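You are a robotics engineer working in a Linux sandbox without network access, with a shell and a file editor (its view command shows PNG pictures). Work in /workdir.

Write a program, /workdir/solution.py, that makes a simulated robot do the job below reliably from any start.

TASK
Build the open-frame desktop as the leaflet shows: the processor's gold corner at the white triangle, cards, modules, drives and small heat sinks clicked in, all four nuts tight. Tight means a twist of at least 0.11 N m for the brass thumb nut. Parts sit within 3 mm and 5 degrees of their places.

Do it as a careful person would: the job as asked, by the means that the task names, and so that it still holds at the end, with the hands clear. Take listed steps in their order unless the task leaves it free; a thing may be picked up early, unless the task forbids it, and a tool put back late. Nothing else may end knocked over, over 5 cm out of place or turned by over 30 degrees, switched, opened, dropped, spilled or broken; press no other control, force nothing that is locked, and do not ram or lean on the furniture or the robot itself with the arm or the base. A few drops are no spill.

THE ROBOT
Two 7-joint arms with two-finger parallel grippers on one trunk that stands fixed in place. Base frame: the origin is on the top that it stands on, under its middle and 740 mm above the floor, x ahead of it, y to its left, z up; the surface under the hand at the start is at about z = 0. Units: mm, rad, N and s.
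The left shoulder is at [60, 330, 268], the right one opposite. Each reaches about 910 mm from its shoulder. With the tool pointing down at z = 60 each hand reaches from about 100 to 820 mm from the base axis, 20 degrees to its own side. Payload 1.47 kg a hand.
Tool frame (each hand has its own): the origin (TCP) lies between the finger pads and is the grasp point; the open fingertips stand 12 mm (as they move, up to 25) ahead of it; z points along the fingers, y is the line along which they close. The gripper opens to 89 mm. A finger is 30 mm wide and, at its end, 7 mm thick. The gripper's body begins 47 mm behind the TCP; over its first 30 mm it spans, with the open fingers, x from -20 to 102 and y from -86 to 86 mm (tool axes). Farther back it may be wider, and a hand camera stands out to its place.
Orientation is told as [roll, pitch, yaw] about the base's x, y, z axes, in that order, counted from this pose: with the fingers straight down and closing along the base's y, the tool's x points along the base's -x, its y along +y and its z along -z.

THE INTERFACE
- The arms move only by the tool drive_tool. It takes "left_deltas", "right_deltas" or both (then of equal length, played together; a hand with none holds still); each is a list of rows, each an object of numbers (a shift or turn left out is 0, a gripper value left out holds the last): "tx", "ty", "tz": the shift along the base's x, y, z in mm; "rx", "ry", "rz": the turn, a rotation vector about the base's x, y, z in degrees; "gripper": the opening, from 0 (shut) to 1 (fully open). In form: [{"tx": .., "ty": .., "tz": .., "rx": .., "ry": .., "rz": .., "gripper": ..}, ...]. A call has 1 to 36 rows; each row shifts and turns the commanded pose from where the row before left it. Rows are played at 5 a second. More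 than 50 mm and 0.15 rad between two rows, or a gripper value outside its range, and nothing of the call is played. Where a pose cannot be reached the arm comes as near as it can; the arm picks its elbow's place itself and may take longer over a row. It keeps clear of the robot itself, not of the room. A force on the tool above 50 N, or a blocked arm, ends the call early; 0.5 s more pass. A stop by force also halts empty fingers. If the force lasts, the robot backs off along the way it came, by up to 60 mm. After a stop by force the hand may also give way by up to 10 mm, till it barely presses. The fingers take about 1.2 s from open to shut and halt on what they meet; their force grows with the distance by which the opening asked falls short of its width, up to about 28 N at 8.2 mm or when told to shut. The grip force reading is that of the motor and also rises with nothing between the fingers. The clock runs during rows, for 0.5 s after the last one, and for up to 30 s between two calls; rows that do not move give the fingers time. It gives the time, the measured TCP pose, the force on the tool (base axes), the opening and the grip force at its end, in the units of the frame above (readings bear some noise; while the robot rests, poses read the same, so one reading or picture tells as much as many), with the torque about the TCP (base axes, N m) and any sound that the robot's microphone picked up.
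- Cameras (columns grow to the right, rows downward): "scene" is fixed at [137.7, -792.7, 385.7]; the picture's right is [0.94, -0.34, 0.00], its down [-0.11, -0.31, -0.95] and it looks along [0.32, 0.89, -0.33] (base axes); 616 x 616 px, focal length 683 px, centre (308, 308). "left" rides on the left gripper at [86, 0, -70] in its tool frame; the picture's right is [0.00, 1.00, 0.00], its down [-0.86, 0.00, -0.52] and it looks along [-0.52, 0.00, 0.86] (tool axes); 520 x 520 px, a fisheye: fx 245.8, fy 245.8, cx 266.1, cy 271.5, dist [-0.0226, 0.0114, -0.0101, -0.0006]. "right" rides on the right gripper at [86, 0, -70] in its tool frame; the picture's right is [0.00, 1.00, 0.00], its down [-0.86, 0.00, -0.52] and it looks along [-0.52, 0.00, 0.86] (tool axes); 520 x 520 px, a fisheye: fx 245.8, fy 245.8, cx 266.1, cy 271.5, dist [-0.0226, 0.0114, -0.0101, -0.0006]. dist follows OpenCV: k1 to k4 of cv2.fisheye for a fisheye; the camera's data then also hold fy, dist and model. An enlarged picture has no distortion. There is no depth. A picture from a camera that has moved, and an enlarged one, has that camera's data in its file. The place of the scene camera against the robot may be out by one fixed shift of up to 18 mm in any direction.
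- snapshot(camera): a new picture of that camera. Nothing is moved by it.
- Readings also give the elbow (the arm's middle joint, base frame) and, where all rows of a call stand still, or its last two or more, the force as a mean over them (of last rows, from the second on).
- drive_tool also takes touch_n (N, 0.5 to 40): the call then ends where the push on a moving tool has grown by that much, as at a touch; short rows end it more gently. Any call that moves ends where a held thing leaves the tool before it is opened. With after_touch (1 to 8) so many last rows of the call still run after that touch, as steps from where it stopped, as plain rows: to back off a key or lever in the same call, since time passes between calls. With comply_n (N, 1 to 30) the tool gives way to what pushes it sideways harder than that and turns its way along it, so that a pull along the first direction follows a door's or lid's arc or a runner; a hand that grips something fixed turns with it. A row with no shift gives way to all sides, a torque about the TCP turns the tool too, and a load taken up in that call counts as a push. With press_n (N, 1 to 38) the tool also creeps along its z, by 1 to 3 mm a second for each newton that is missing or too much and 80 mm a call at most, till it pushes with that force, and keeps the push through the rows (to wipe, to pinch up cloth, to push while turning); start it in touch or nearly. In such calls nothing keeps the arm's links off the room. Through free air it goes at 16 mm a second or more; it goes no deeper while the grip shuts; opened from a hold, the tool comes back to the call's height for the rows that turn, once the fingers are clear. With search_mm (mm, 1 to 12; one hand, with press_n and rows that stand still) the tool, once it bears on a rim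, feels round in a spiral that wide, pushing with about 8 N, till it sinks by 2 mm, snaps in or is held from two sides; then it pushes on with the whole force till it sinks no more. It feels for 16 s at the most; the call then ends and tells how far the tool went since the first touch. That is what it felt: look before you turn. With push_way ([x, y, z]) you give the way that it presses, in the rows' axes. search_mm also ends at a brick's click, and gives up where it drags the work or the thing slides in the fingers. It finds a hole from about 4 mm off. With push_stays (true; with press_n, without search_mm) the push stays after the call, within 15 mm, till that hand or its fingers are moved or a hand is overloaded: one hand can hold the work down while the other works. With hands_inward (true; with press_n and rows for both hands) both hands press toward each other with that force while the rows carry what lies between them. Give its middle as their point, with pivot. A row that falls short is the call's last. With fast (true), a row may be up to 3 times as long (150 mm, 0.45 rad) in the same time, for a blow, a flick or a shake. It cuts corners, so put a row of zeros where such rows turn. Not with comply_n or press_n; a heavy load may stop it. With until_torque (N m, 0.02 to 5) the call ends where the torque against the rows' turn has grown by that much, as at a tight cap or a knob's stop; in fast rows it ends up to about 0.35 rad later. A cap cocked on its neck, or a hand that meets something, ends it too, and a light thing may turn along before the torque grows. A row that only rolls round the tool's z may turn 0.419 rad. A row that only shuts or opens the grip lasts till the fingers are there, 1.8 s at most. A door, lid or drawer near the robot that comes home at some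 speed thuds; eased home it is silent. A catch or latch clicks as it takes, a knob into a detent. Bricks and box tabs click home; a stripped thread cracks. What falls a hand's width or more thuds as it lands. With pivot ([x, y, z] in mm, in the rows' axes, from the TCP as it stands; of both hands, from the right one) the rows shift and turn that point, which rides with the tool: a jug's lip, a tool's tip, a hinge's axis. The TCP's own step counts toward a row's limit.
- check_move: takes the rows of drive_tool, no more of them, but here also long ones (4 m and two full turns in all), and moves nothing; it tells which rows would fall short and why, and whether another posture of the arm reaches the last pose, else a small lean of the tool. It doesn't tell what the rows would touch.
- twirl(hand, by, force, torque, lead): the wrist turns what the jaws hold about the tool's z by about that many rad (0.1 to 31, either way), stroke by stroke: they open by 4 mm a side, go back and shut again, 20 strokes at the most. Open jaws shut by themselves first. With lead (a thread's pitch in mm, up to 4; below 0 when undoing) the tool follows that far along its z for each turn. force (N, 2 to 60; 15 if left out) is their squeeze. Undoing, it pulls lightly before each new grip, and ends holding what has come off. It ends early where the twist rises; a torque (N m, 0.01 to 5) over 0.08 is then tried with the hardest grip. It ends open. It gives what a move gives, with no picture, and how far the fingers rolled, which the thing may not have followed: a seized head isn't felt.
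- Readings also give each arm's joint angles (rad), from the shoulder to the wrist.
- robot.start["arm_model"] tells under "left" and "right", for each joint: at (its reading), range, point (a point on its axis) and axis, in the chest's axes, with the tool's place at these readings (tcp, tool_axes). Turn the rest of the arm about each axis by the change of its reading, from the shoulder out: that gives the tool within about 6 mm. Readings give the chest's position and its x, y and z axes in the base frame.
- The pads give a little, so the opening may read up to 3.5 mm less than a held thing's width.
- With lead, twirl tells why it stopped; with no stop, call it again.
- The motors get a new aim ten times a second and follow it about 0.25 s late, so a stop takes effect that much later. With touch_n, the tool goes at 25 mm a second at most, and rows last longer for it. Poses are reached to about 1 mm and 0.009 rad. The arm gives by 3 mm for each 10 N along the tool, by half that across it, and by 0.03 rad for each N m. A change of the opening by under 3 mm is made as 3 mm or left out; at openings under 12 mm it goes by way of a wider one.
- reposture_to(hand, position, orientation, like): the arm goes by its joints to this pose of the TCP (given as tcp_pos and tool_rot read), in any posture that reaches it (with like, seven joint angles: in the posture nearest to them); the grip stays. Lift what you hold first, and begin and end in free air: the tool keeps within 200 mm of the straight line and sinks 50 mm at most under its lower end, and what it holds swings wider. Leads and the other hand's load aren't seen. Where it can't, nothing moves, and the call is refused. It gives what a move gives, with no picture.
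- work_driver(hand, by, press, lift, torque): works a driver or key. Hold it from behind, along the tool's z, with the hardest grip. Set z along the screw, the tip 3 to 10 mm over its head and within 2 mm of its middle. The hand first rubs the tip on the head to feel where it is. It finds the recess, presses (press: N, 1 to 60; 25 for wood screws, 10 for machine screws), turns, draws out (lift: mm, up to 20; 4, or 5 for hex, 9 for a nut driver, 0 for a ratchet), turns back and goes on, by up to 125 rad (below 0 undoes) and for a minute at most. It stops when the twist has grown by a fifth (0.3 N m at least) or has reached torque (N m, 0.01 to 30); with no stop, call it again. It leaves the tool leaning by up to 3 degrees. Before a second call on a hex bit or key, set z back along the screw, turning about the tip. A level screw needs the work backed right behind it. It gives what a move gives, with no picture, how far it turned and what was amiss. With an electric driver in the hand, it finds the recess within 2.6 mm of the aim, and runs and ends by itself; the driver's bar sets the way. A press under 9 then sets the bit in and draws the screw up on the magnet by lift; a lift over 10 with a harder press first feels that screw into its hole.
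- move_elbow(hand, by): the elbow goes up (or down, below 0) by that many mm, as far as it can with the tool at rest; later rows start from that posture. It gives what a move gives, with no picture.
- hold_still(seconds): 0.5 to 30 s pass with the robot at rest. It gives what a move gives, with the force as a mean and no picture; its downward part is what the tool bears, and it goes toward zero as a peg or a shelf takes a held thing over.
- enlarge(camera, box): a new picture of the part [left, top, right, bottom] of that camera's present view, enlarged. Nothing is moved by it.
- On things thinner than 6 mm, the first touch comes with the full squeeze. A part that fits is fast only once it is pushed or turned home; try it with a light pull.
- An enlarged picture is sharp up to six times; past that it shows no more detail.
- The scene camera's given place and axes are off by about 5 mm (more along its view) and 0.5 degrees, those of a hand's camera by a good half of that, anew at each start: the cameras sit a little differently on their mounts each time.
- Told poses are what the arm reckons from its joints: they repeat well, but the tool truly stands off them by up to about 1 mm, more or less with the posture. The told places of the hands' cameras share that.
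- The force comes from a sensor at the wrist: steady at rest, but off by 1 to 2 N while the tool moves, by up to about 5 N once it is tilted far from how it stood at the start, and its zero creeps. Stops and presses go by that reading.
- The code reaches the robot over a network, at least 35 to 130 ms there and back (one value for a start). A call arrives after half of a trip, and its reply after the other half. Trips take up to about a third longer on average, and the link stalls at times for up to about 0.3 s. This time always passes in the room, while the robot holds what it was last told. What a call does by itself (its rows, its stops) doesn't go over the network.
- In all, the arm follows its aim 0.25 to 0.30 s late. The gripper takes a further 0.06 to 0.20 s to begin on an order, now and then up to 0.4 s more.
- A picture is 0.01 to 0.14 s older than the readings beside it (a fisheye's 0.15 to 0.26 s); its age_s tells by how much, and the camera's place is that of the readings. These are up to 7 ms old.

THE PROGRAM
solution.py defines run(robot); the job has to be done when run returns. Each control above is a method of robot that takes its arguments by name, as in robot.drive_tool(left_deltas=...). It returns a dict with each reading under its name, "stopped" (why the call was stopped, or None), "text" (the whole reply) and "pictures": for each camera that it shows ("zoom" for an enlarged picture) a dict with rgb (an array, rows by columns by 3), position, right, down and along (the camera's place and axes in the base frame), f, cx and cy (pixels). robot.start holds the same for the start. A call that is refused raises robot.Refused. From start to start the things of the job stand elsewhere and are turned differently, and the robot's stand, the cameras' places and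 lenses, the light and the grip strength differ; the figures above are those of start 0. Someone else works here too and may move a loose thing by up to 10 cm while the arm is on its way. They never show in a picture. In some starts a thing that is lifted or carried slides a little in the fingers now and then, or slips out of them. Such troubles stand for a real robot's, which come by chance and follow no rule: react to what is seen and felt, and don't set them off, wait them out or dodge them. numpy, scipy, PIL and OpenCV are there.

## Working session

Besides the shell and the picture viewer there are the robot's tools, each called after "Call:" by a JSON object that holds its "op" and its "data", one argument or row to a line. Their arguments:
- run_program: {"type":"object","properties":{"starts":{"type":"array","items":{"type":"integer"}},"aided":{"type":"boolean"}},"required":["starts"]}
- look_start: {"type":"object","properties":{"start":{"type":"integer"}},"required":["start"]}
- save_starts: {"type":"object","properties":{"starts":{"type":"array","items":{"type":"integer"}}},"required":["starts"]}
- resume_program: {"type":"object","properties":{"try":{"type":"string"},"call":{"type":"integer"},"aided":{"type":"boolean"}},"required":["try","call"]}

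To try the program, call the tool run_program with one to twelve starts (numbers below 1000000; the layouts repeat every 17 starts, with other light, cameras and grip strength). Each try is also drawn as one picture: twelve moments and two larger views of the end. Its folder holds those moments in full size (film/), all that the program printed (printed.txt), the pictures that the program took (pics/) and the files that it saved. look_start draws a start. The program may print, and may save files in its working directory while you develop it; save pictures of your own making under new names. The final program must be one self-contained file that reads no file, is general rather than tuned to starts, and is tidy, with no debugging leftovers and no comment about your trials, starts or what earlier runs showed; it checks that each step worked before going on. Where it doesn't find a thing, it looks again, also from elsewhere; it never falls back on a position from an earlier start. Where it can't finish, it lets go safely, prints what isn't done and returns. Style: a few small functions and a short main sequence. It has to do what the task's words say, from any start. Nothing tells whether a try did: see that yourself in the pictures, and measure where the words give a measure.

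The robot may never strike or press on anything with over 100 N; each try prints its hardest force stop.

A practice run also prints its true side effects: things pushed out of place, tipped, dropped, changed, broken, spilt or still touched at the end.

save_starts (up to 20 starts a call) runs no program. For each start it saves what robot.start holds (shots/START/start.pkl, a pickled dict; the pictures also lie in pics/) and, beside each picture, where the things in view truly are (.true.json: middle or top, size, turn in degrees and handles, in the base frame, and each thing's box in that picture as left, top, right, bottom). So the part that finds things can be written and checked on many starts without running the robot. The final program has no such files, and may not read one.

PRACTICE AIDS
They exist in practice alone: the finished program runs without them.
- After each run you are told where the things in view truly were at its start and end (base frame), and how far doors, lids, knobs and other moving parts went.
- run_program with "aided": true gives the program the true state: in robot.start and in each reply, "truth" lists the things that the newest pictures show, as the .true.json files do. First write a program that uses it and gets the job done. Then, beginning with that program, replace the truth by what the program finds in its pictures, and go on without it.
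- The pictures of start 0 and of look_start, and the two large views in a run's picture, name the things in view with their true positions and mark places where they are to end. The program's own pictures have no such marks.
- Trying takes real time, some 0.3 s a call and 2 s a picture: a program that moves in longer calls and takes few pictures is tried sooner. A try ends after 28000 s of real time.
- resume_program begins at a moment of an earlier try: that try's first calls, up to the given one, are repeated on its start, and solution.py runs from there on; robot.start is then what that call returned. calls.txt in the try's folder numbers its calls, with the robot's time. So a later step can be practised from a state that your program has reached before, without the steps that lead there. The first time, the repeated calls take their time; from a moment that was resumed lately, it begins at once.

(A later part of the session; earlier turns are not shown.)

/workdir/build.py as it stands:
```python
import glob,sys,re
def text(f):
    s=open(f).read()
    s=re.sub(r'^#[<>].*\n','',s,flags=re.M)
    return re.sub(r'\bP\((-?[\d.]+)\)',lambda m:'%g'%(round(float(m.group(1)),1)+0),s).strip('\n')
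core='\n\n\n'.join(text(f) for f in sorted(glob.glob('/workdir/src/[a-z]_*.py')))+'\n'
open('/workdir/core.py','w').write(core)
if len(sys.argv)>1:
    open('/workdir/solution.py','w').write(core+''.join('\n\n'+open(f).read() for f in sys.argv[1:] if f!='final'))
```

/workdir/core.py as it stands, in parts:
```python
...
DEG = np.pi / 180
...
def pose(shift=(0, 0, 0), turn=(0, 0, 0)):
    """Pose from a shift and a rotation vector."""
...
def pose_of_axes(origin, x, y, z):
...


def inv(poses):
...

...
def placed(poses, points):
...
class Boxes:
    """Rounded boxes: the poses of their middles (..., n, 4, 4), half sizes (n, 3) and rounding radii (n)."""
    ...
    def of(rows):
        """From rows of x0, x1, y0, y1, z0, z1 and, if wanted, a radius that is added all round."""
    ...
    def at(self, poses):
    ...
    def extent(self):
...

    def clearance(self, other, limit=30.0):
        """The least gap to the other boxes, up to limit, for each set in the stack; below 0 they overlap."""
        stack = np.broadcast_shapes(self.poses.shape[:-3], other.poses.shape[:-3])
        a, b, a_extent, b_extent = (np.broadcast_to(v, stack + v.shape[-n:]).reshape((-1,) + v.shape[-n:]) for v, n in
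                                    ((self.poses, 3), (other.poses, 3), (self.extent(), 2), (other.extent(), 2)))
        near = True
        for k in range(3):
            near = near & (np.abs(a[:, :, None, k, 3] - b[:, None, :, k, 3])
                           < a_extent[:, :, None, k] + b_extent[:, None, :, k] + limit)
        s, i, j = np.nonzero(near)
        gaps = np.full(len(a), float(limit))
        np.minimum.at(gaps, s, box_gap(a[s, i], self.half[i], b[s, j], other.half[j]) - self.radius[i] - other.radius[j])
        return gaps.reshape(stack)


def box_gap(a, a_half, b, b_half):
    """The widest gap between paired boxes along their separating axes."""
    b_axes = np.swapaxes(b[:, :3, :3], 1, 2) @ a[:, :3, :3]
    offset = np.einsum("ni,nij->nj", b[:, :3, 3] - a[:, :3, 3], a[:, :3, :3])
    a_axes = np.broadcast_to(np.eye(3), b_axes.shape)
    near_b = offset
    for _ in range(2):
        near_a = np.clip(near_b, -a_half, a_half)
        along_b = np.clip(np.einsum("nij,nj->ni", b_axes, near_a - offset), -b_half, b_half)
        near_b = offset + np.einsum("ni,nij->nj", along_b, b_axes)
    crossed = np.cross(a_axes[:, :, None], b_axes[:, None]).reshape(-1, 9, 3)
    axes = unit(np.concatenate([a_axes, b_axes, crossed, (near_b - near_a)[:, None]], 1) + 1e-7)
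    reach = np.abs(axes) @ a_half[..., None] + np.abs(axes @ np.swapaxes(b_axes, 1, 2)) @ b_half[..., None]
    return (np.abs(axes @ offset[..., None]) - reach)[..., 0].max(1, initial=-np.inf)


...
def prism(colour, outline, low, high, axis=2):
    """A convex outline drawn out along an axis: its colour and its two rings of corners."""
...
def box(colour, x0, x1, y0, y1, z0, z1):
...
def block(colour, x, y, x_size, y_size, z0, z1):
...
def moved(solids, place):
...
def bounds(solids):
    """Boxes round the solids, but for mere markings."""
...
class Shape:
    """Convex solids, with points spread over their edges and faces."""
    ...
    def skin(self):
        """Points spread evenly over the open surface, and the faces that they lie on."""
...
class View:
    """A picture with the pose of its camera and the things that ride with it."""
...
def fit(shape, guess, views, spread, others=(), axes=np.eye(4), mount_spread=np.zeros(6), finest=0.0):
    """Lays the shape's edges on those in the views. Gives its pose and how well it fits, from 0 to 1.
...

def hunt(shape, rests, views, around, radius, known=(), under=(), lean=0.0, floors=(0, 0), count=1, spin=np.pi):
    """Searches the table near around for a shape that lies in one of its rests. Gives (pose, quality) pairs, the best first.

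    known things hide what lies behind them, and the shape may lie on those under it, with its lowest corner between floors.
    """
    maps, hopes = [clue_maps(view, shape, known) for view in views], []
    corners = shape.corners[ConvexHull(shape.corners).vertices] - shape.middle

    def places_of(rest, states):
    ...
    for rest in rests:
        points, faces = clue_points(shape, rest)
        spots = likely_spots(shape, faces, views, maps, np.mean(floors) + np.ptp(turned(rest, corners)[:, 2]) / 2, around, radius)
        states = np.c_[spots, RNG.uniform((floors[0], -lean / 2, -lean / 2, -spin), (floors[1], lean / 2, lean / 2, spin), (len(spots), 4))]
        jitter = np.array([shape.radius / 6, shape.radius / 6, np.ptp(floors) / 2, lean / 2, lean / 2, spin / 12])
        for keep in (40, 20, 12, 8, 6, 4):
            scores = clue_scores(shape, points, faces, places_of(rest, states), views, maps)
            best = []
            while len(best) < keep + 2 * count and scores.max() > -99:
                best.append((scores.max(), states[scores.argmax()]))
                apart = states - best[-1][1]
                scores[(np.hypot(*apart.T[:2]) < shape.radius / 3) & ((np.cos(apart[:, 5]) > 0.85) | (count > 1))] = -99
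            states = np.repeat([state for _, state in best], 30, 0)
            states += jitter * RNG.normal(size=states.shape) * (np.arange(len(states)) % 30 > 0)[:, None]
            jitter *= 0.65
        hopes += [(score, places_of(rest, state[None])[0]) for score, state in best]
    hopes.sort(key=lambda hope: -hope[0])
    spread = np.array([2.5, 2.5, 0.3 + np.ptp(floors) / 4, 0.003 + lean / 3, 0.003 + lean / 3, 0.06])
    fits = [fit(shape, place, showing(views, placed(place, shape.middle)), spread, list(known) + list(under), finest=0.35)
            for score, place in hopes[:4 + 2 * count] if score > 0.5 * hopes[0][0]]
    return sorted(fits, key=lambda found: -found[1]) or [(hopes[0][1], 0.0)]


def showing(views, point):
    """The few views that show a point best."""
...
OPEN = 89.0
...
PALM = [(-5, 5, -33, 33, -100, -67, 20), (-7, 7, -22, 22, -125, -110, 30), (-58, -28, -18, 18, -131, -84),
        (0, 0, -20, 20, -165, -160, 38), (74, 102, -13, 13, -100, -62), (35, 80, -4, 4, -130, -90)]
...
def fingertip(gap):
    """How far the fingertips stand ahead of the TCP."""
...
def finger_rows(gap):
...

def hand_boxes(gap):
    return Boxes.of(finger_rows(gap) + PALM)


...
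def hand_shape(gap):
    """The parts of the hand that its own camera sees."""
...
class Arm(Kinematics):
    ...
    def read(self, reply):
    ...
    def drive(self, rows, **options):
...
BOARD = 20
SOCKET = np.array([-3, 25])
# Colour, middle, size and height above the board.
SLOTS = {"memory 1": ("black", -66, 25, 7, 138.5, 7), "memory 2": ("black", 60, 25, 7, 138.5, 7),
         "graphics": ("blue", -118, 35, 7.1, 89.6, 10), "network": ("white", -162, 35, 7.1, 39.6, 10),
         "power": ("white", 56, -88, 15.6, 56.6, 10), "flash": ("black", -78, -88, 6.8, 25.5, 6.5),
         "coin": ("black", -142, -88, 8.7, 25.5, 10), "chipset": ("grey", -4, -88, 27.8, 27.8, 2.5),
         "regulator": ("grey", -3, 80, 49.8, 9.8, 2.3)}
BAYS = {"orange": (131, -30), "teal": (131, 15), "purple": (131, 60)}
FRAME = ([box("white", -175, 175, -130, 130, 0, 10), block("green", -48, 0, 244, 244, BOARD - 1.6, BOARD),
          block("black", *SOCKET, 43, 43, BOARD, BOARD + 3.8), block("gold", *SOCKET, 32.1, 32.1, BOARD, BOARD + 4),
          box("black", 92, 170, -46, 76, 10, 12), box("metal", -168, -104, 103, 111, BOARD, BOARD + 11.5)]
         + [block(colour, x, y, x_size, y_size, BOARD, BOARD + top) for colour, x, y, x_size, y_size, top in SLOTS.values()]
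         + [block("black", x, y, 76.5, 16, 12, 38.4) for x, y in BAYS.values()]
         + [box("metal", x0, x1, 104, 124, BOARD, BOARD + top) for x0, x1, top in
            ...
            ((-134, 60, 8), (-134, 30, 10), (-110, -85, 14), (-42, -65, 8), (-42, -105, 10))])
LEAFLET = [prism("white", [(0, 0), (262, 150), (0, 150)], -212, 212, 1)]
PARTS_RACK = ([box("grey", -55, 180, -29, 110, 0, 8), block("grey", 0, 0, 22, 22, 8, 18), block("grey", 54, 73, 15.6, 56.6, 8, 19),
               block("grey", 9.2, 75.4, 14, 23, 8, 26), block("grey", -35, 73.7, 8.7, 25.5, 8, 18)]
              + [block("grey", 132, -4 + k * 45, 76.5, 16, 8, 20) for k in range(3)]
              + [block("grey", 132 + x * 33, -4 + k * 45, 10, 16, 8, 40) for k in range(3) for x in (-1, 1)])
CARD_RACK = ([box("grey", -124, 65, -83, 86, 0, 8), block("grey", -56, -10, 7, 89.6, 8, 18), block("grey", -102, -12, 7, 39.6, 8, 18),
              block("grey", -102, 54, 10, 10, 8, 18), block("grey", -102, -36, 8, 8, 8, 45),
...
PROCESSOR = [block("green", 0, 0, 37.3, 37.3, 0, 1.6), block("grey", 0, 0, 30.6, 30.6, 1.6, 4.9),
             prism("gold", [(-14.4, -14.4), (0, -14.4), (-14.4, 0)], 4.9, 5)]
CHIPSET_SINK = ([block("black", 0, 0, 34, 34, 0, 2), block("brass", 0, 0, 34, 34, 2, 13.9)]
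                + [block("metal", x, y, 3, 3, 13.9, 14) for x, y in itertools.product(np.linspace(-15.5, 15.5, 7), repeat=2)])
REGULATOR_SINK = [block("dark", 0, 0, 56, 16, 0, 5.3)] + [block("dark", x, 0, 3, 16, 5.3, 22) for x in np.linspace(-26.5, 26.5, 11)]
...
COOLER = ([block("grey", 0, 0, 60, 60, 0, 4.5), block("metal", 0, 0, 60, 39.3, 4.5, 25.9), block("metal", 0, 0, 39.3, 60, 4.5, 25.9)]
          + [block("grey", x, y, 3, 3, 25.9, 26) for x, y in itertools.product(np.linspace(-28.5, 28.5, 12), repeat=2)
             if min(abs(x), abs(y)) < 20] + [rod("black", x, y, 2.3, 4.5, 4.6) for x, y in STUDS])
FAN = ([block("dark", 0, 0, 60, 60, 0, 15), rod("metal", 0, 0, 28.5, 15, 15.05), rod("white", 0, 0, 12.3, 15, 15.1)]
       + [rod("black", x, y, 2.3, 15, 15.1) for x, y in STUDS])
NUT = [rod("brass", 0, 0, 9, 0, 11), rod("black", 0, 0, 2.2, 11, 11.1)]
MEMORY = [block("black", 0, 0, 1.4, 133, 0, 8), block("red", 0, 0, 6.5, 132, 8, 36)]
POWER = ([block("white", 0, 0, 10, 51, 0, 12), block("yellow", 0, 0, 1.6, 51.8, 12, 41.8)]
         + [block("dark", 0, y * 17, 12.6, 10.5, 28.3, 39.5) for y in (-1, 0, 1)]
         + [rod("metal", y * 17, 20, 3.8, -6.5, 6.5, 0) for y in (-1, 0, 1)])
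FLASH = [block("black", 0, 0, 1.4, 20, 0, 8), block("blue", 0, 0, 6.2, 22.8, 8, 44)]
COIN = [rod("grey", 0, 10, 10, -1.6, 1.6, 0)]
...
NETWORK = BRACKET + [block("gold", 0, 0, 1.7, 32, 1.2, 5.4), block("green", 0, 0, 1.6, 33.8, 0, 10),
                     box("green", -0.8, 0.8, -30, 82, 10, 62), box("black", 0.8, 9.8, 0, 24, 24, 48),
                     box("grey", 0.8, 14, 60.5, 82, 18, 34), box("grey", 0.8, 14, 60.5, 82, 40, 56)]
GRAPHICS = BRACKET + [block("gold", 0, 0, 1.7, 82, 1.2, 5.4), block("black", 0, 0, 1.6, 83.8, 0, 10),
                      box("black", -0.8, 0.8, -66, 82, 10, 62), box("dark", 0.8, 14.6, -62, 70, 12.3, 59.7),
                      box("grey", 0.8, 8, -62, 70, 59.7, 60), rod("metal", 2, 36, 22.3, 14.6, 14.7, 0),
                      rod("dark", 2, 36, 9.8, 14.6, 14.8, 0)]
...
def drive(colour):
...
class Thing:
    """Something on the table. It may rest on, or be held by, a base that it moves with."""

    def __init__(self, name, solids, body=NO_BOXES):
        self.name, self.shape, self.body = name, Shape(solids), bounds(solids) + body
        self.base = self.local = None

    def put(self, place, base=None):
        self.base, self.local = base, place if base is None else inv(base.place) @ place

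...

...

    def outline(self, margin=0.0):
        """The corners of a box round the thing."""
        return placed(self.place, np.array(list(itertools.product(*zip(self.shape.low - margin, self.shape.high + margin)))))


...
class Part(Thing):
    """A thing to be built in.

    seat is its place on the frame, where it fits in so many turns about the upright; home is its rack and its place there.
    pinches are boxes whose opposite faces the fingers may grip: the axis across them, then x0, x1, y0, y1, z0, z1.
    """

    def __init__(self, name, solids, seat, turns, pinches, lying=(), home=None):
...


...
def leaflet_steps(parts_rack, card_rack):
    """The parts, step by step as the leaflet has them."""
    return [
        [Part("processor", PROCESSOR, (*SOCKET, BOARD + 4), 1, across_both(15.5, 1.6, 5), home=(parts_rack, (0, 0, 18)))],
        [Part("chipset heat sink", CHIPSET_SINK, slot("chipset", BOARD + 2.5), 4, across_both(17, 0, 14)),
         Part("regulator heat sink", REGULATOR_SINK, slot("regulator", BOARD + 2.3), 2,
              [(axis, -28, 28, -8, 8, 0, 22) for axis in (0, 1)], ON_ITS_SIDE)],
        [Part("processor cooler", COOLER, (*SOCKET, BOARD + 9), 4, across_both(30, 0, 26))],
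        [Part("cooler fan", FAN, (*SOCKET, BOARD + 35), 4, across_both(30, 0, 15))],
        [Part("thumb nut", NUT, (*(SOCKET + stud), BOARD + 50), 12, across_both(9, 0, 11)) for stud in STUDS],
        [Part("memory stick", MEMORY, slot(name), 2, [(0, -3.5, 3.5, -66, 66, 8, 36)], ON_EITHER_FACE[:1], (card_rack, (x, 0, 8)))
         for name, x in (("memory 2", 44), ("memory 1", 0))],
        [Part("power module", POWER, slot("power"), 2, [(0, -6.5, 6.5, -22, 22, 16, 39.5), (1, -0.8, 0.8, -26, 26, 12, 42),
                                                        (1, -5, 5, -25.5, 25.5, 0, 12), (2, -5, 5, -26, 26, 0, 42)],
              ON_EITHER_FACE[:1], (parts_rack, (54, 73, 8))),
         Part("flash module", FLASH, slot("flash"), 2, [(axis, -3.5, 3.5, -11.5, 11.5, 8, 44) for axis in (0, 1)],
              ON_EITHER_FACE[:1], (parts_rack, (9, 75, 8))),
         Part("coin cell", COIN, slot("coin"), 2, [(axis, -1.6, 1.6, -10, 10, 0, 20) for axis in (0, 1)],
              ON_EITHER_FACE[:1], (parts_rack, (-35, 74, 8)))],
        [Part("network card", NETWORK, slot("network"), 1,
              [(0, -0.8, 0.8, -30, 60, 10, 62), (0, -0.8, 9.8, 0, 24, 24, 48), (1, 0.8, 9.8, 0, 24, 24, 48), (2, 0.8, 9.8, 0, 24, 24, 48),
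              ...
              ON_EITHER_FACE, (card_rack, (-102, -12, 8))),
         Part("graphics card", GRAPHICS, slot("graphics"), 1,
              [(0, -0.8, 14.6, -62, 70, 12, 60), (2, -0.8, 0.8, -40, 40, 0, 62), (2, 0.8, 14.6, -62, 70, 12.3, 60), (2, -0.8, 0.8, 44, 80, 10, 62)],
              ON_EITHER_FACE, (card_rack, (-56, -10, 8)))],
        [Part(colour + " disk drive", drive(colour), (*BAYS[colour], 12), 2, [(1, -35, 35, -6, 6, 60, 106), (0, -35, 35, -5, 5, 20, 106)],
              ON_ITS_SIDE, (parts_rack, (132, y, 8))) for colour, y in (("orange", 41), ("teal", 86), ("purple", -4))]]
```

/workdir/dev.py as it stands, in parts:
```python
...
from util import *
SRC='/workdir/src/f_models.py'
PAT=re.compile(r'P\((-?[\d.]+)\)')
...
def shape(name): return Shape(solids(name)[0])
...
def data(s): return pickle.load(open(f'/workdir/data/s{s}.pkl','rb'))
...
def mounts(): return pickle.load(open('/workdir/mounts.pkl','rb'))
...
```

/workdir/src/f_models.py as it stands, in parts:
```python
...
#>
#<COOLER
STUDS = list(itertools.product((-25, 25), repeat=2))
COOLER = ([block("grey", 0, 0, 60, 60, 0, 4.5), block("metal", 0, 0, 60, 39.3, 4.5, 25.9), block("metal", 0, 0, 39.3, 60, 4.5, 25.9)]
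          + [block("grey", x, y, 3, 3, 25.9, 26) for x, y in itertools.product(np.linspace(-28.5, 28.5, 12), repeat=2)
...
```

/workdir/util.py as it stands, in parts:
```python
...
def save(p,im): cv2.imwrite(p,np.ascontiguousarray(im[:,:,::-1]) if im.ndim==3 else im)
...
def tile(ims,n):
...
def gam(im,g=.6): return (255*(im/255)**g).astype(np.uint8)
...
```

```bash
cd /workdir; python3 - <<'E'
import re
p='src/f_models.py'; t=open(p).read()
def sec(name,new):
    global t
    t=re.sub(r'#<'+name+r'\n.*?#>\n',lambda m:'#<'+name+'\n'+new.strip('\n')+'\n#>\n',t,flags=re.S)
sec('PARTS_RACK','''
PARTS_RACK = ([box("grey", -58, 179, -29, 109, 0, 8), block("grey", 0, 0, 22, 22, 8, 18), block("grey", 55, 70, 15.6, 56.6, 8, 18),
               block("grey", 10, 75, 13, 23, 8, 28), block("grey", -35, 74, 8.7, 25.5, 8, 18)]
              + [block("grey", 132, y, 76.5, 16, 8, 30) for y in (-5, 40, 85)])
''')
sec('CARD_RACK','''
CARD_RACK = ([box("grey", -119, 68, -83.5, 83.5, 0, 8), block("grey", -54.4, -10, 7, 89.6, 8, 17.5),
              block("grey", -101.4, -11.4, 7, 39.6, 8, 17.5), block("grey", -101, 53, 12, 11, 8, 18),
              block("grey", -101.4, -38, 8, 8, 8, 45)] + [block("grey", x, -63, 3, 8, 8, 45) for x in (-57, -37)]
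             + [block("grey", x, 0, 7, 138.5, 8, 14) for x in (0, 44)]
             + [block("grey", x, y, 13, 8, 8, 35) for x in (0, 44) for y in (-62, 62)])
''')
sec('LEAFLET','''
LEAFLET = [prism("white", [(0, 0), (262, 150), (0, 150)], -212, 212, 1)]
''')
t=t.replace('''#<COOLER
STUDS = list(itertools.product((-25, 25), repeat=2))
''','#<COOLER\n').replace('''SOCKET = np.array([-3, 25])
''','''SOCKET = np.array([-3, 25])
STUDS = list(itertools.product((-25, 25), repeat=2))
''')
open(p,'w').write(t)

p='src/a_geometry.py'; t=open(p).read()
a=t.index('    def clearance(self'); b=t.index('def box_gap')
t=t[:a]+'''    def clearance(self, other, limit=30.0):
        """The least gap to the other boxes, up to limit, for each set in the stack; below 0 they overlap."""
        stack = np.broadcast_shapes(self.poses.shape[:-3], other.poses.shape[:-3])
        count = int(np.prod(stack))
        a, b, a_extent, b_extent = (np.broadcast_to(v, stack + v.shape[-n:]).reshape((count,) + v.shape[-n:]) for v, n in
                                    ((self.poses, 3), (other.poses, 3), (self.extent() + limit, 2), (other.extent(), 2)))
        (a_low, a_high), (b_low, b_high) = ((p[..., :3, 3] - e, p[..., :3, 3] + e) for p, e in ((a, a_extent), (b, b_extent)))
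        gaps = np.full(count, float(limit))
        for first in range(0, count if len(self.half) else 0, 200):
            some = slice(first, first + 200)
            s, j = np.nonzero(((b_low[some] < a_high[some].max(1)[:, None]) & (b_high[some] > a_low[some].min(1)[:, None])).all(2))
            s += first
            pairs, i = np.nonzero(((b_low[s, j, None] < a_high[s]) & (b_high[s, j, None] > a_low[s])).all(2))
            s, j = s[pairs], j[pairs]
            np.minimum.at(gaps, s, box_gap(a[s, i], self.half[i], b[s, j], other.half[j]) - self.radius[i] - other.radius[j])
        return gaps.reshape(stack)


'''+t[b:]
open(p,'w').write(t)

p='src/d_arm.py'; t=open(p).read()
t=t.replace('''def hand_boxes(gap):
    return Boxes.of(finger_rows(gap) + PALM)
''','''def hand_boxes(gap, slack=0.0):
    """The room that the hand takes up as each finger opens by slack."""
    ends = np.array([finger_rows(gap), finger_rows(min(gap + 2 * slack, OPEN))]).reshape(2, -1, 3, 2)
    return Boxes.of(list(np.stack([ends.min((0, 3)), ends.max((0, 3))], -1).reshape(-1, 6)) + PALM)
''')
open(p,'w').write(t)

p='src/c_vision.py'; t=open(p).read()
t=t.replace("floors=(0, 0), count=1, spin=np.pi)","floors=(0, 0), spin=np.pi)").replace("keep + 2 * count and","keep + 2 and").replace("& ((np.cos(apart[:, 5]) > 0.85) | (count > 1))]","& (np.cos(apart[:, 5]) > 0.85)]").replace("hopes[:4 + 2 * count]","hopes[:6]")
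open(p,'w').write(t)
E
cat > src/g_parts.py <<'E'
class Thing:
    """Something on the table. It may rest on, or be held by, a base that it moves with."""

    def __init__(self, name, solids, body=None):
        self.name, self.shape, self.body = name, Shape(solids), bounds(solids) if body is None else body
        self.base = self.local = None

    def put(self, place, base=None):
        self.base, self.local = base, place if base is None else inv(base.place) @ place

    @property
    def place(self):
        return self.local if self.base is None else self.base.place @ self.local

    @property
    def middle(self):
        return placed(self.place, self.shape.middle)

    def outline(self, margin=0.0):
        """The corners of a box round the thing."""
        return placed(self.place, np.array(list(itertools.product(*zip(self.shape.low - margin, self.shape.high + margin)))))


UPRIGHT = [np.eye(4)]
ON_EITHER_FACE = [pose(turn=side * np.pi / 2 * Y) for side in (1, -1)]
ON_A_FACE = ON_EITHER_FACE[:1]
ON_ITS_SIDE = [pose(turn=np.pi / 2 * X)]
SLACK = 4.0  # how far each open finger stands off what it is to grip


@dataclass
class Grips:
    """Ways to hold a part: the tool's poses in the part's axes, the widths between the fingers, and how poor each is."""
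    tools: np.ndarray
    widths: np.ndarray
    costs: np.ndarray

    def __getitem__(self, which):
        return Grips(self.tools[which], self.widths[which], self.costs[which])

    def clearance(self, place, scene, slack=SLACK, spare=0.0):
        gaps = np.zeros(len(self.widths))
        for width in np.unique(self.widths):
            same = self.widths == width
            gaps[same] = hand_boxes(width + 2 * spare, slack).at(place @ self.tools[same]).clearance(scene, 5)
        return gaps


def grips_on(pinch, middle):
    """The tool's pose, the width and the cost of many grips on two opposite faces."""
    axis, low, high = pinch[0], np.array(pinch[1::2]), np.array(pinch[2::2])
    (closing, u, v), size, centre = np.roll(np.eye(3), -axis, 0), high - low, (low + high) / 2
    shares = np.linspace(-0.5, 0.5, 21)
    face = (shares[:, None, None] * u + shares[:, None] * v).reshape(-1, 3) * size
    for angle, offset in itertools.product(np.arange(0, 360, 15) * DEG, np.arange(-56, 57, 8)):
        z = np.cos(angle) * u + np.sin(angle) * v
        x = np.cross(closing, z)
        under = face[np.abs(face @ x - offset) < 15]
        for depth in (3, 6, 10, 15, 22, 30) if len(under) > 40 else ():
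            tip = (under @ z).min() + depth
            touched = under[under @ z < tip]
            spread = np.sqrt(touched.var(0).sum()) + 0.1
            lever = np.linalg.norm(np.cross(centre + touched.mean(0) - middle, closing))
            cost = (8 + lever) / (6 * spread) + 2 / depth + abs(touched.mean(0) @ x - offset) / 15
            if cost < 3:
                for side in (1, -1):
                    origin = centre + offset * x + (tip - fingertip(size[axis])) * z
                    yield pose_of_axes(origin, side * x, side * closing, z), size[axis], cost


class Part(Thing):
    """A thing to be built in.

    seat is its place on the frame, where it fits in so many turns about the upright and goes in by depth.
    pinches are boxes whose opposite faces the fingers may grip: the axis across them, then x0, x1, y0, y1, z0, z1.
    It may be lying in those rests, or be at home: on that rack, at that place.
    """

    def __init__(self, name, solids, seat, turns, depth, pinches, lying=(), home=None):
        super().__init__(name, solids)
        self.seats = pose(seat) @ pose(turn=np.arange(turns)[:, None] * 2 * np.pi / turns * Z)
        self.depth, self.pinches, self.lying, self.home = depth, pinches, list(lying), home

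    @cached_property
    def grips(self):
        found = [grip for pinch in self.pinches for grip in grips_on(pinch, self.shape.skin[0].mean(0))]
        grips = Grips(*map(np.array, zip(*found)))
        return grips[grips.clearance(np.eye(4), self.body, spare=0.6) > 0.2]


def slot(name, height=BOARD):
    return (*SLOTS[name][1:3], height)


def across_both(x, y, z0, z1):
    return [(axis, -x, x, -y, y, z0, z1) for axis in (0, 1)]


def leaflet_steps(parts_rack, card_rack):
    """The parts, step by step as the leaflet has them."""
    return [
        [Part("processor", PROCESSOR, (*SOCKET, BOARD + 4), 1, 4, across_both(15.3, 15.3, 1.6, 4.9), home=(parts_rack, (0, 0, 18)))],
        [Part("chipset heat sink", CHIPSET_SINK, slot("chipset", BOARD + 2.5), 4, 3, across_both(17, 17, 0, 14)),
         Part("regulator heat sink", REGULATOR_SINK, slot("regulator", BOARD + 2.3), 2, 3,
              across_both(28, 8, 0, 22) + [(2, -28, 28, -8, 8, 0, 22)], ON_ITS_SIDE)],
        [Part("processor cooler", COOLER, (*SOCKET, BOARD + 9), 4, 51, across_both(30, 30, 0, 26))],
        [Part("cooler fan", FAN, (*SOCKET, BOARD + 35), 4, 25, across_both(30, 30, 0, 15))],
        [Part("thumb nut", NUT, (*(SOCKET + stud), BOARD + 50), 12, 10, across_both(9, 9, 0, 11)) for stud in STUDS],
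        [Part("memory stick", MEMORY, slot(name), 2, 7, [(0, -3.3, 3.3, -66, 66, 8, 36), (2, -0.7, 0.7, -66, 66, 0, 36)],
              ON_A_FACE, (card_rack, (x, 0, 8))) for name, x in (("memory 2", 44), ("memory 1", 0))],
        [Part("power module", POWER, slot("power"), 2, 10,
              [(0, -6.5, 6.5, -22, 22, 16, 39.5), (1, -0.8, 0.8, -26, 26, 12, 42), (1, -5, 5, -25.5, 25.5, 0, 12),
               (2, -5, 5, -26, 26, 0, 42)], ON_A_FACE, (parts_rack, (55, 70, 8))),
         Part("flash module", FLASH, slot("flash"), 2, 6.5, across_both(3.1, 11.4, 8, 44), ON_A_FACE, (parts_rack, (10, 75, 8))),
         Part("coin cell", COIN, slot("coin"), 2, 10, across_both(1.6, 10, 0, 20), ON_A_FACE, (parts_rack, (-35, 74, 8)))],
        [Part("network card", NETWORK, slot("network"), 1, 10,
              [(0, -0.8, 0.8, -30, 60, 10, 62), (0, -0.8, 9.8, 0, 24, 24, 48), (1, 0.8, 9.8, 0, 24, 24, 48),
               (2, 0.8, 9.8, 0, 24, 24, 48), (2, -0.8, 0.8, 20, 80, 10, 62), (2, -0.8, 0.8, -15, 15, 0, 62),
               (1, -0.8, 0.8, -17, 17, 0, 10), (2, 0.8, 14, 60.5, 82, 18, 56)], ON_EITHER_FACE, (card_rack, (-101.3, -11.2, 8))),
         Part("graphics card", GRAPHICS, slot("graphics"), 1, 10,
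              [(0, -0.8, 14.6, -62, 70, 12, 60), (2, -0.8, 0.8, -40, 40, 0, 62), (2, 0.8, 14.6, -62, 70, 12.3, 60),
               (2, -0.8, 0.8, 44, 80, 10, 62)], ON_EITHER_FACE, (card_rack, (-54.3, -10, 8)))],
        [Part(colour + " disk drive", drive(colour), (*BAYS[colour], 12), 2, 26,
              [(1, -35, 35, -5.8, 5.8, 60, 106), (0, -34.8, 34.8, -5, 5, 20, 106)], ON_ITS_SIDE, (parts_rack, (132, y, 8)))
         for colour, y in (("orange", 40), ("teal", 85), ("purple", -5))]]
E
python3 build.py; export OMP_NUM_THREADS=1 OPENBLAS_NUM_THREADS=1
cat > t5.py <<'E'
from dev import *
import time,sys
from core import *
M=mounts()
for s in map(int,sys.argv[1:]):
    D=data(s); V=[View(r[1],M[s,r[0]].copy(),riders=[(hand_shape(89),r[3])]) for r in D['survey']+D['cal']]
    V=V[:len(D['survey'])]+V[len(D['survey'])::3]
    fr=Thing('frame',FRAME); fr.put(M[s,'left','F']); pr,cr=Thing('pr',PARTS_RACK),Thing('cr',CARD_RACK)
    parts=[p for st in leaflet_steps(pr,cr) for p in st]; T=list(D['truth'].values()); known=[(fr.shape,fr.place)]; o=[]
    for rack,key in((pr,'drive'),(cr,'memory')):
        t0=time.time(); sh=Shape(rack.shape.solids+[x for p in parts if key in p.name for x in moved(p.shape.solids,pose(p.home[1]))])
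        r=hunt(sh,UPRIGHT,V,np.array([330,100]),520,known); rack.put(r[0][0])
        e=[min(np.linalg.norm(placed(rack.place@pose(p.home[1]),p.shape.middle)-t['centre']) for t in T if t['name']==p.name) for p in parts if key in p.name]
        o.append('%s %s e%.0f %.1fs'%(rack.name,[round(float(q),2) for _,q in r],max(e),time.time()-t0))
    print(s,*o,flush=True)
E
python3 t5.py 0 1 2 3 4 5 6 7 8 > o1.txt & python3 t5.py 9 10 11 12 13 14 15 16 > o2.txt; wait; cat o1.txt o2.txt
```

```text
0 pr [0.44, 0.11, 0.1, 0.08, 0.08, 0.08] e1 1.2s cr [0.17, 0.09, 0.08, 0.08, 0.07, 0.04] e293 0.9s
1 pr [0.32, 0.11, 0.08, 0.07, 0.07, 0.06] e1 1.2s cr [0.39, 0.18, 0.09, 0.08, 0.07, 0.01] e0 1.0s
2 pr [0.16, 0.15, 0.14, 0.11, 0.11, 0.03] e487 1.1s cr [0.17, 0.13, 0.12, 0.09, 0.09, 0.08] e505 1.0s
3 pr [0.15, 0.09, 0.08, 0.08, 0.08, 0.04] e366 1.2s cr [0.11, 0.09, 0.08, 0.07, 0.07, 0.06] e313 1.0s
4 pr [0.09, 0.08, 0.08, 0.08, 0.07, 0.05] e352 1.2s cr [0.43, 0.09, 0.08, 0.07, 0.07, 0.06] e1 1.0s
5 pr [0.18, 0.12, 0.06, 0.05, 0.05, 0.04] e493 1.1s cr [0.29, 0.19, 0.16, 0.1, 0.1, 0.04] e293 1.0s
6 pr [0.12, 0.11, 0.09, 0.07, 0.07, 0.06] e74 1.1s cr [0.2, 0.11, 0.09, 0.08, 0.08, 0.07] e338 1.0s
7 pr [0.15, 0.1, 0.09, 0.09, 0.08, 0.06] e506 1.1s cr [0.41, 0.12, 0.12, 0.09, 0.09, 0.09] e1 1.0s
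8 pr [0.12, 0.1, 0.09, 0.09, 0.08, 0.05] e508 1.2s cr [0.12, 0.1, 0.08, 0.07, 0.05, 0.04] e350 1.0s
9 pr [0.51, 0.16, 0.08, 0.07, 0.05, 0.04] e1 1.2s cr [0.15, 0.09, 0.07, 0.07, 0.06, 0.04] e269 0.9s
10 pr [0.38, 0.15, 0.11, 0.09, 0.08, 0.07] e1 1.1s cr [0.19, 0.14, 0.09, 0.09, 0.09, 0.09] e417 0.9s
11 pr [0.23, 0.21, 0.11, 0.09, 0.08, 0.08] e527 1.1s cr [0.26, 0.21, 0.13, 0.12, 0.11, 0.1] e371 0.9s
12 pr [0.11, 0.1, 0.08, 0.07, 0.06, 0.06] e424 1.1s cr [0.14, 0.12, 0.09, 0.09, 0.08, 0.08] e447 1.0s
13 pr [0.47, 0.21, 0.1, 0.09, 0.08, 0.07] e1 1.1s cr [0.17, 0.12, 0.09, 0.09, 0.09, 0.07] e497 1.0s
14 pr [0.19, 0.1, 0.1, 0.09, 0.09, 0.08] e436 1.1s cr [0.16, 0.14, 0.13, 0.13, 0.1, 0.09] e318 1.0s
15 pr [0.1, 0.09, 0.08, 0.07, 0.07, 0.07] e499 1.1s cr [0.16, 0.12, 0.11, 0.08, 0.08, 0.06] e311 1.0s
16 pr [0.12, 0.11, 0.1, 0.09, 0.08, 0.07] e480 1.1s cr [0.12, 0.09, 0.09, 0.08, 0.07, 0.06] e245 1.0s
```

```bash
cd /workdir; export OMP_NUM_THREADS=1 OPENBLAS_NUM_THREADS=1
cat > t5.py <<'E'
from dev import *
import time,sys
from core import *
M=mounts()
for s in map(int,sys.argv[1:]):
    D=data(s); V=[View(r[1],M[s,r[0]].copy(),riders=[(hand_shape(89),r[3])]) for r in D['survey']+D['cal']]
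    V=V[:len(D['survey'])]+V[len(D['survey'])::3]
    fr=Thing('frame',FRAME); fr.put(M[s,'left','F']); pr,cr=Thing('pr',PARTS_RACK),Thing('cr',CARD_RACK)
    parts=[p for st in leaflet_steps(pr,cr) for p in st]; T=list(D['truth'].values()); known=[(fr.shape,fr.place)]; o=[]
    for rack,key in((pr,'drive'),(cr,'memory')):
        t0=time.time(); mk=Shape([x for p in parts if key in p.name for x in moved(p.shape.solids,pose(p.home[1]))]); sh=Shape(rack.shape.solids+mk.solids)
        r0=hunt(mk,UPRIGHT,V,np.array([330,100]),520,known,floors=(8,8))
        r=[fit(sh,p@pose(mk.middle,a*Z)@pose(-mk.middle),showing(V,placed(p,mk.middle)),np.array([3,3,.3,.003,.003,.04]),known,finest=.35) for p,_ in r0[:3] for a in(0,np.pi)]
        r.sort(key=lambda f:-f[1]); rack.put(r[0][0])
        e=[min(np.linalg.norm(placed(rack.place@pose(p.home[1]),p.shape.middle)-t['centre']) for t in T if t['name']==p.name) for p in parts if key in p.name]
        o.append('%s %s %s e%.0f %.1fs'%(rack.name,[round(float(q),2) for _,q in r0[:3]],[round(float(q),2) for _,q in r[:4]],max(e),time.time()-t0))
    print(s,*o,flush=True)
E
python3 t5.py 0 1 2 3 4 5 6 7 8 > o1.txt & python3 t5.py 9 10 11 12 13 14 15 16 > o2.txt; wait; cat o1.txt o2.txt
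```

```text
0 pr [0.3, 0.08, 0.07] [0.46, 0.17, 0.1, 0.05] e1 1.3s cr [0.35, 0.33, 0.31] [0.34, 0.21, 0.18, 0.17] e0 1.5s
1 pr [0.32, 0.07, 0.06] [0.33, 0.11, 0.06, 0.05] e1 1.3s cr [0.37, 0.34, 0.24] [0.43, 0.41, 0.22, 0.22] e1 1.4s
2 pr [0.15, 0.06, 0.05] [0.13, 0.12, 0.05, 0.05] e442 1.2s cr [0.38, 0.34, 0.31] [0.36, 0.23, 0.22, 0.14] e1 1.0s
3 pr [0.08, 0.06, 0.06] [0.05, 0.05, 0.04, 0.04] e106 1.4s cr [0.46, 0.46, 0.33] [0.39, 0.39, 0.24, 0.23] e2 1.8s
4 pr [0.09, 0.08, 0.07] [0.1, 0.09, 0.07, 0.06] e758 1.2s cr [0.38, 0.35, 0.31] [0.43, 0.42, 0.27, 0.19] e1 1.3s
5 pr [0.34, 0.27, 0.09] [0.25, 0.25, 0.14, 0.13] e11 1.2s cr [0.39, 0.37, 0.26] [0.31, 0.31, 0.18, 0.17] e1 1.5s
6 pr [0.37, 0.07, 0.05] [0.46, 0.19, 0.06, 0.05] e2 1.3s cr [0.45, 0.45, 0.22] [0.27, 0.27, 0.21, 0.21] e0 1.3s
7 pr [0.07, 0.06, 0.05] [0.09, 0.06, 0.05, 0.05] e838 1.4s cr [0.44, 0.39, 0.28] [0.41, 0.39, 0.21, 0.2] e1 1.0s
8 pr [0.27, 0.09, 0.06] [0.23, 0.11, 0.1, 0.06] e15 1.2s cr [0.45, 0.3, 0.27] [0.31, 0.18, 0.17, 0.15] e1 0.9s
9 pr [0.58, 0.26] [0.51, 0.5, 0.21, 0.18] e1 1.0s cr [0.4, 0.38, 0.36] [0.25, 0.17, 0.17, 0.15] e1 2.0s
10 pr [0.11, 0.09, 0.09] [0.08, 0.06, 0.05, 0.05] e282 1.3s cr [0.42, 0.36, 0.27] [0.28, 0.19, 0.16, 0.14] e2 1.9s
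11 pr [0.1, 0.09, 0.07] [0.07, 0.06, 0.05, 0.05] e789 1.3s cr [0.31, 0.29, 0.29] [0.2, 0.19, 0.19, 0.16] e10 1.0s
12 pr [0.11, 0.08, 0.05] [0.08, 0.06, 0.05, 0.04] e33 1.2s cr [0.3, 0.28, 0.22] [0.3, 0.3, 0.15, 0.14] e1 1.0s
13 pr [0.28, 0.08, 0.07] [0.42, 0.18, 0.05, 0.05] e1 1.3s cr [0.4, 0.32, 0.31] [0.28, 0.18, 0.17, 0.15] e1 1.4s
14 pr [0.19, 0.14, 0.08] [0.24, 0.12, 0.09, 0.04] e10 1.4s cr [0.5, 0.45, 0.31] [0.39, 0.38, 0.27, 0.27] e1 1.0s
15 pr [0.37, 0.05, 0.04] [0.38, 0.13, 0.03, 0.02] e2 1.1s cr [0.39, 0.37, 0.33] [0.38, 0.22, 0.21, 0.17] e2 1.3s
16 pr [0.12, 0.08, 0.08] [0.25, 0.09, 0.08, 0.07] e334 1.1s cr [0.42, 0.3, 0.25] [0.4, 0.25, 0.22, 0.18] e1 1.2s
```

```bash
cd /workdir; export OMP_NUM_THREADS=1 OPENBLAS_NUM_THREADS=1
cat > t.py <<'E'
from dev import *
from core import *
M=mounts(); ims=[]
for s in (3,4,7,10,11,12):
    D=data(s); V=[View(r[1],M[s,r[0]].copy(),riders=[(hand_shape(89),r[3])]) for r in D['survey']]
    T=list(D['truth'].values()); dr=[t for t in T if 'drive' in t['name']]; c=np.mean([t['centre'] for t in dr],0)
    print(s,[(t['name'][:3],t['centre'],t['yaw']) for t in dr],len(showing(V,c)))
    ims.append(gam(showing(V,c)[0].rgb,.8))
save('v/a.png',tile(ims,3))
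E
python3 t.py
```

```text
3 [('tea', [558.0, -350.0, 61.0], -78.0), ('ora', [513.0, -360.0, 61.0], -78.0), ('pur', [469.0, -369.0, 61.0], -78.0)] 1
4 [('tea', [492.0, -321.0, 61.0], -94.0), ('ora', [447.0, -317.0, 61.0], -94.0), ('pur', [402.0, -314.0, 61.0], -94.0)] 2
7 [('tea', [467.0, -303.0, 61.0], -82.0), ('ora', [423.0, -310.0, 61.0], -82.0), ('pur', [378.0, -316.0, 61.0], -82.0)] 2
10 [('tea', [518.0, -370.0, 61.0], -87.0), ('ora', [473.0, -373.0, 61.0], -87.0), ('pur', [428.0, -375.0, 61.0], -87.0)] 1
11 [('tea', [495.0, -270.0, 61.0], -111.0), ('ora', [453.0, -254.0, 61.0], -111.0), ('pur', [411.0, -238.0, 61.0], -111.0)] 1
12 [('tea', [513.0, -300.0, 61.0], -94.0), ('ora', [468.0, -298.0, 61.0], -94.0), ('pur', [423.0, -295.0, 61.0], -94.0), ('ora', [468.0, -297.0, 61.0], -94.0)] 1
```

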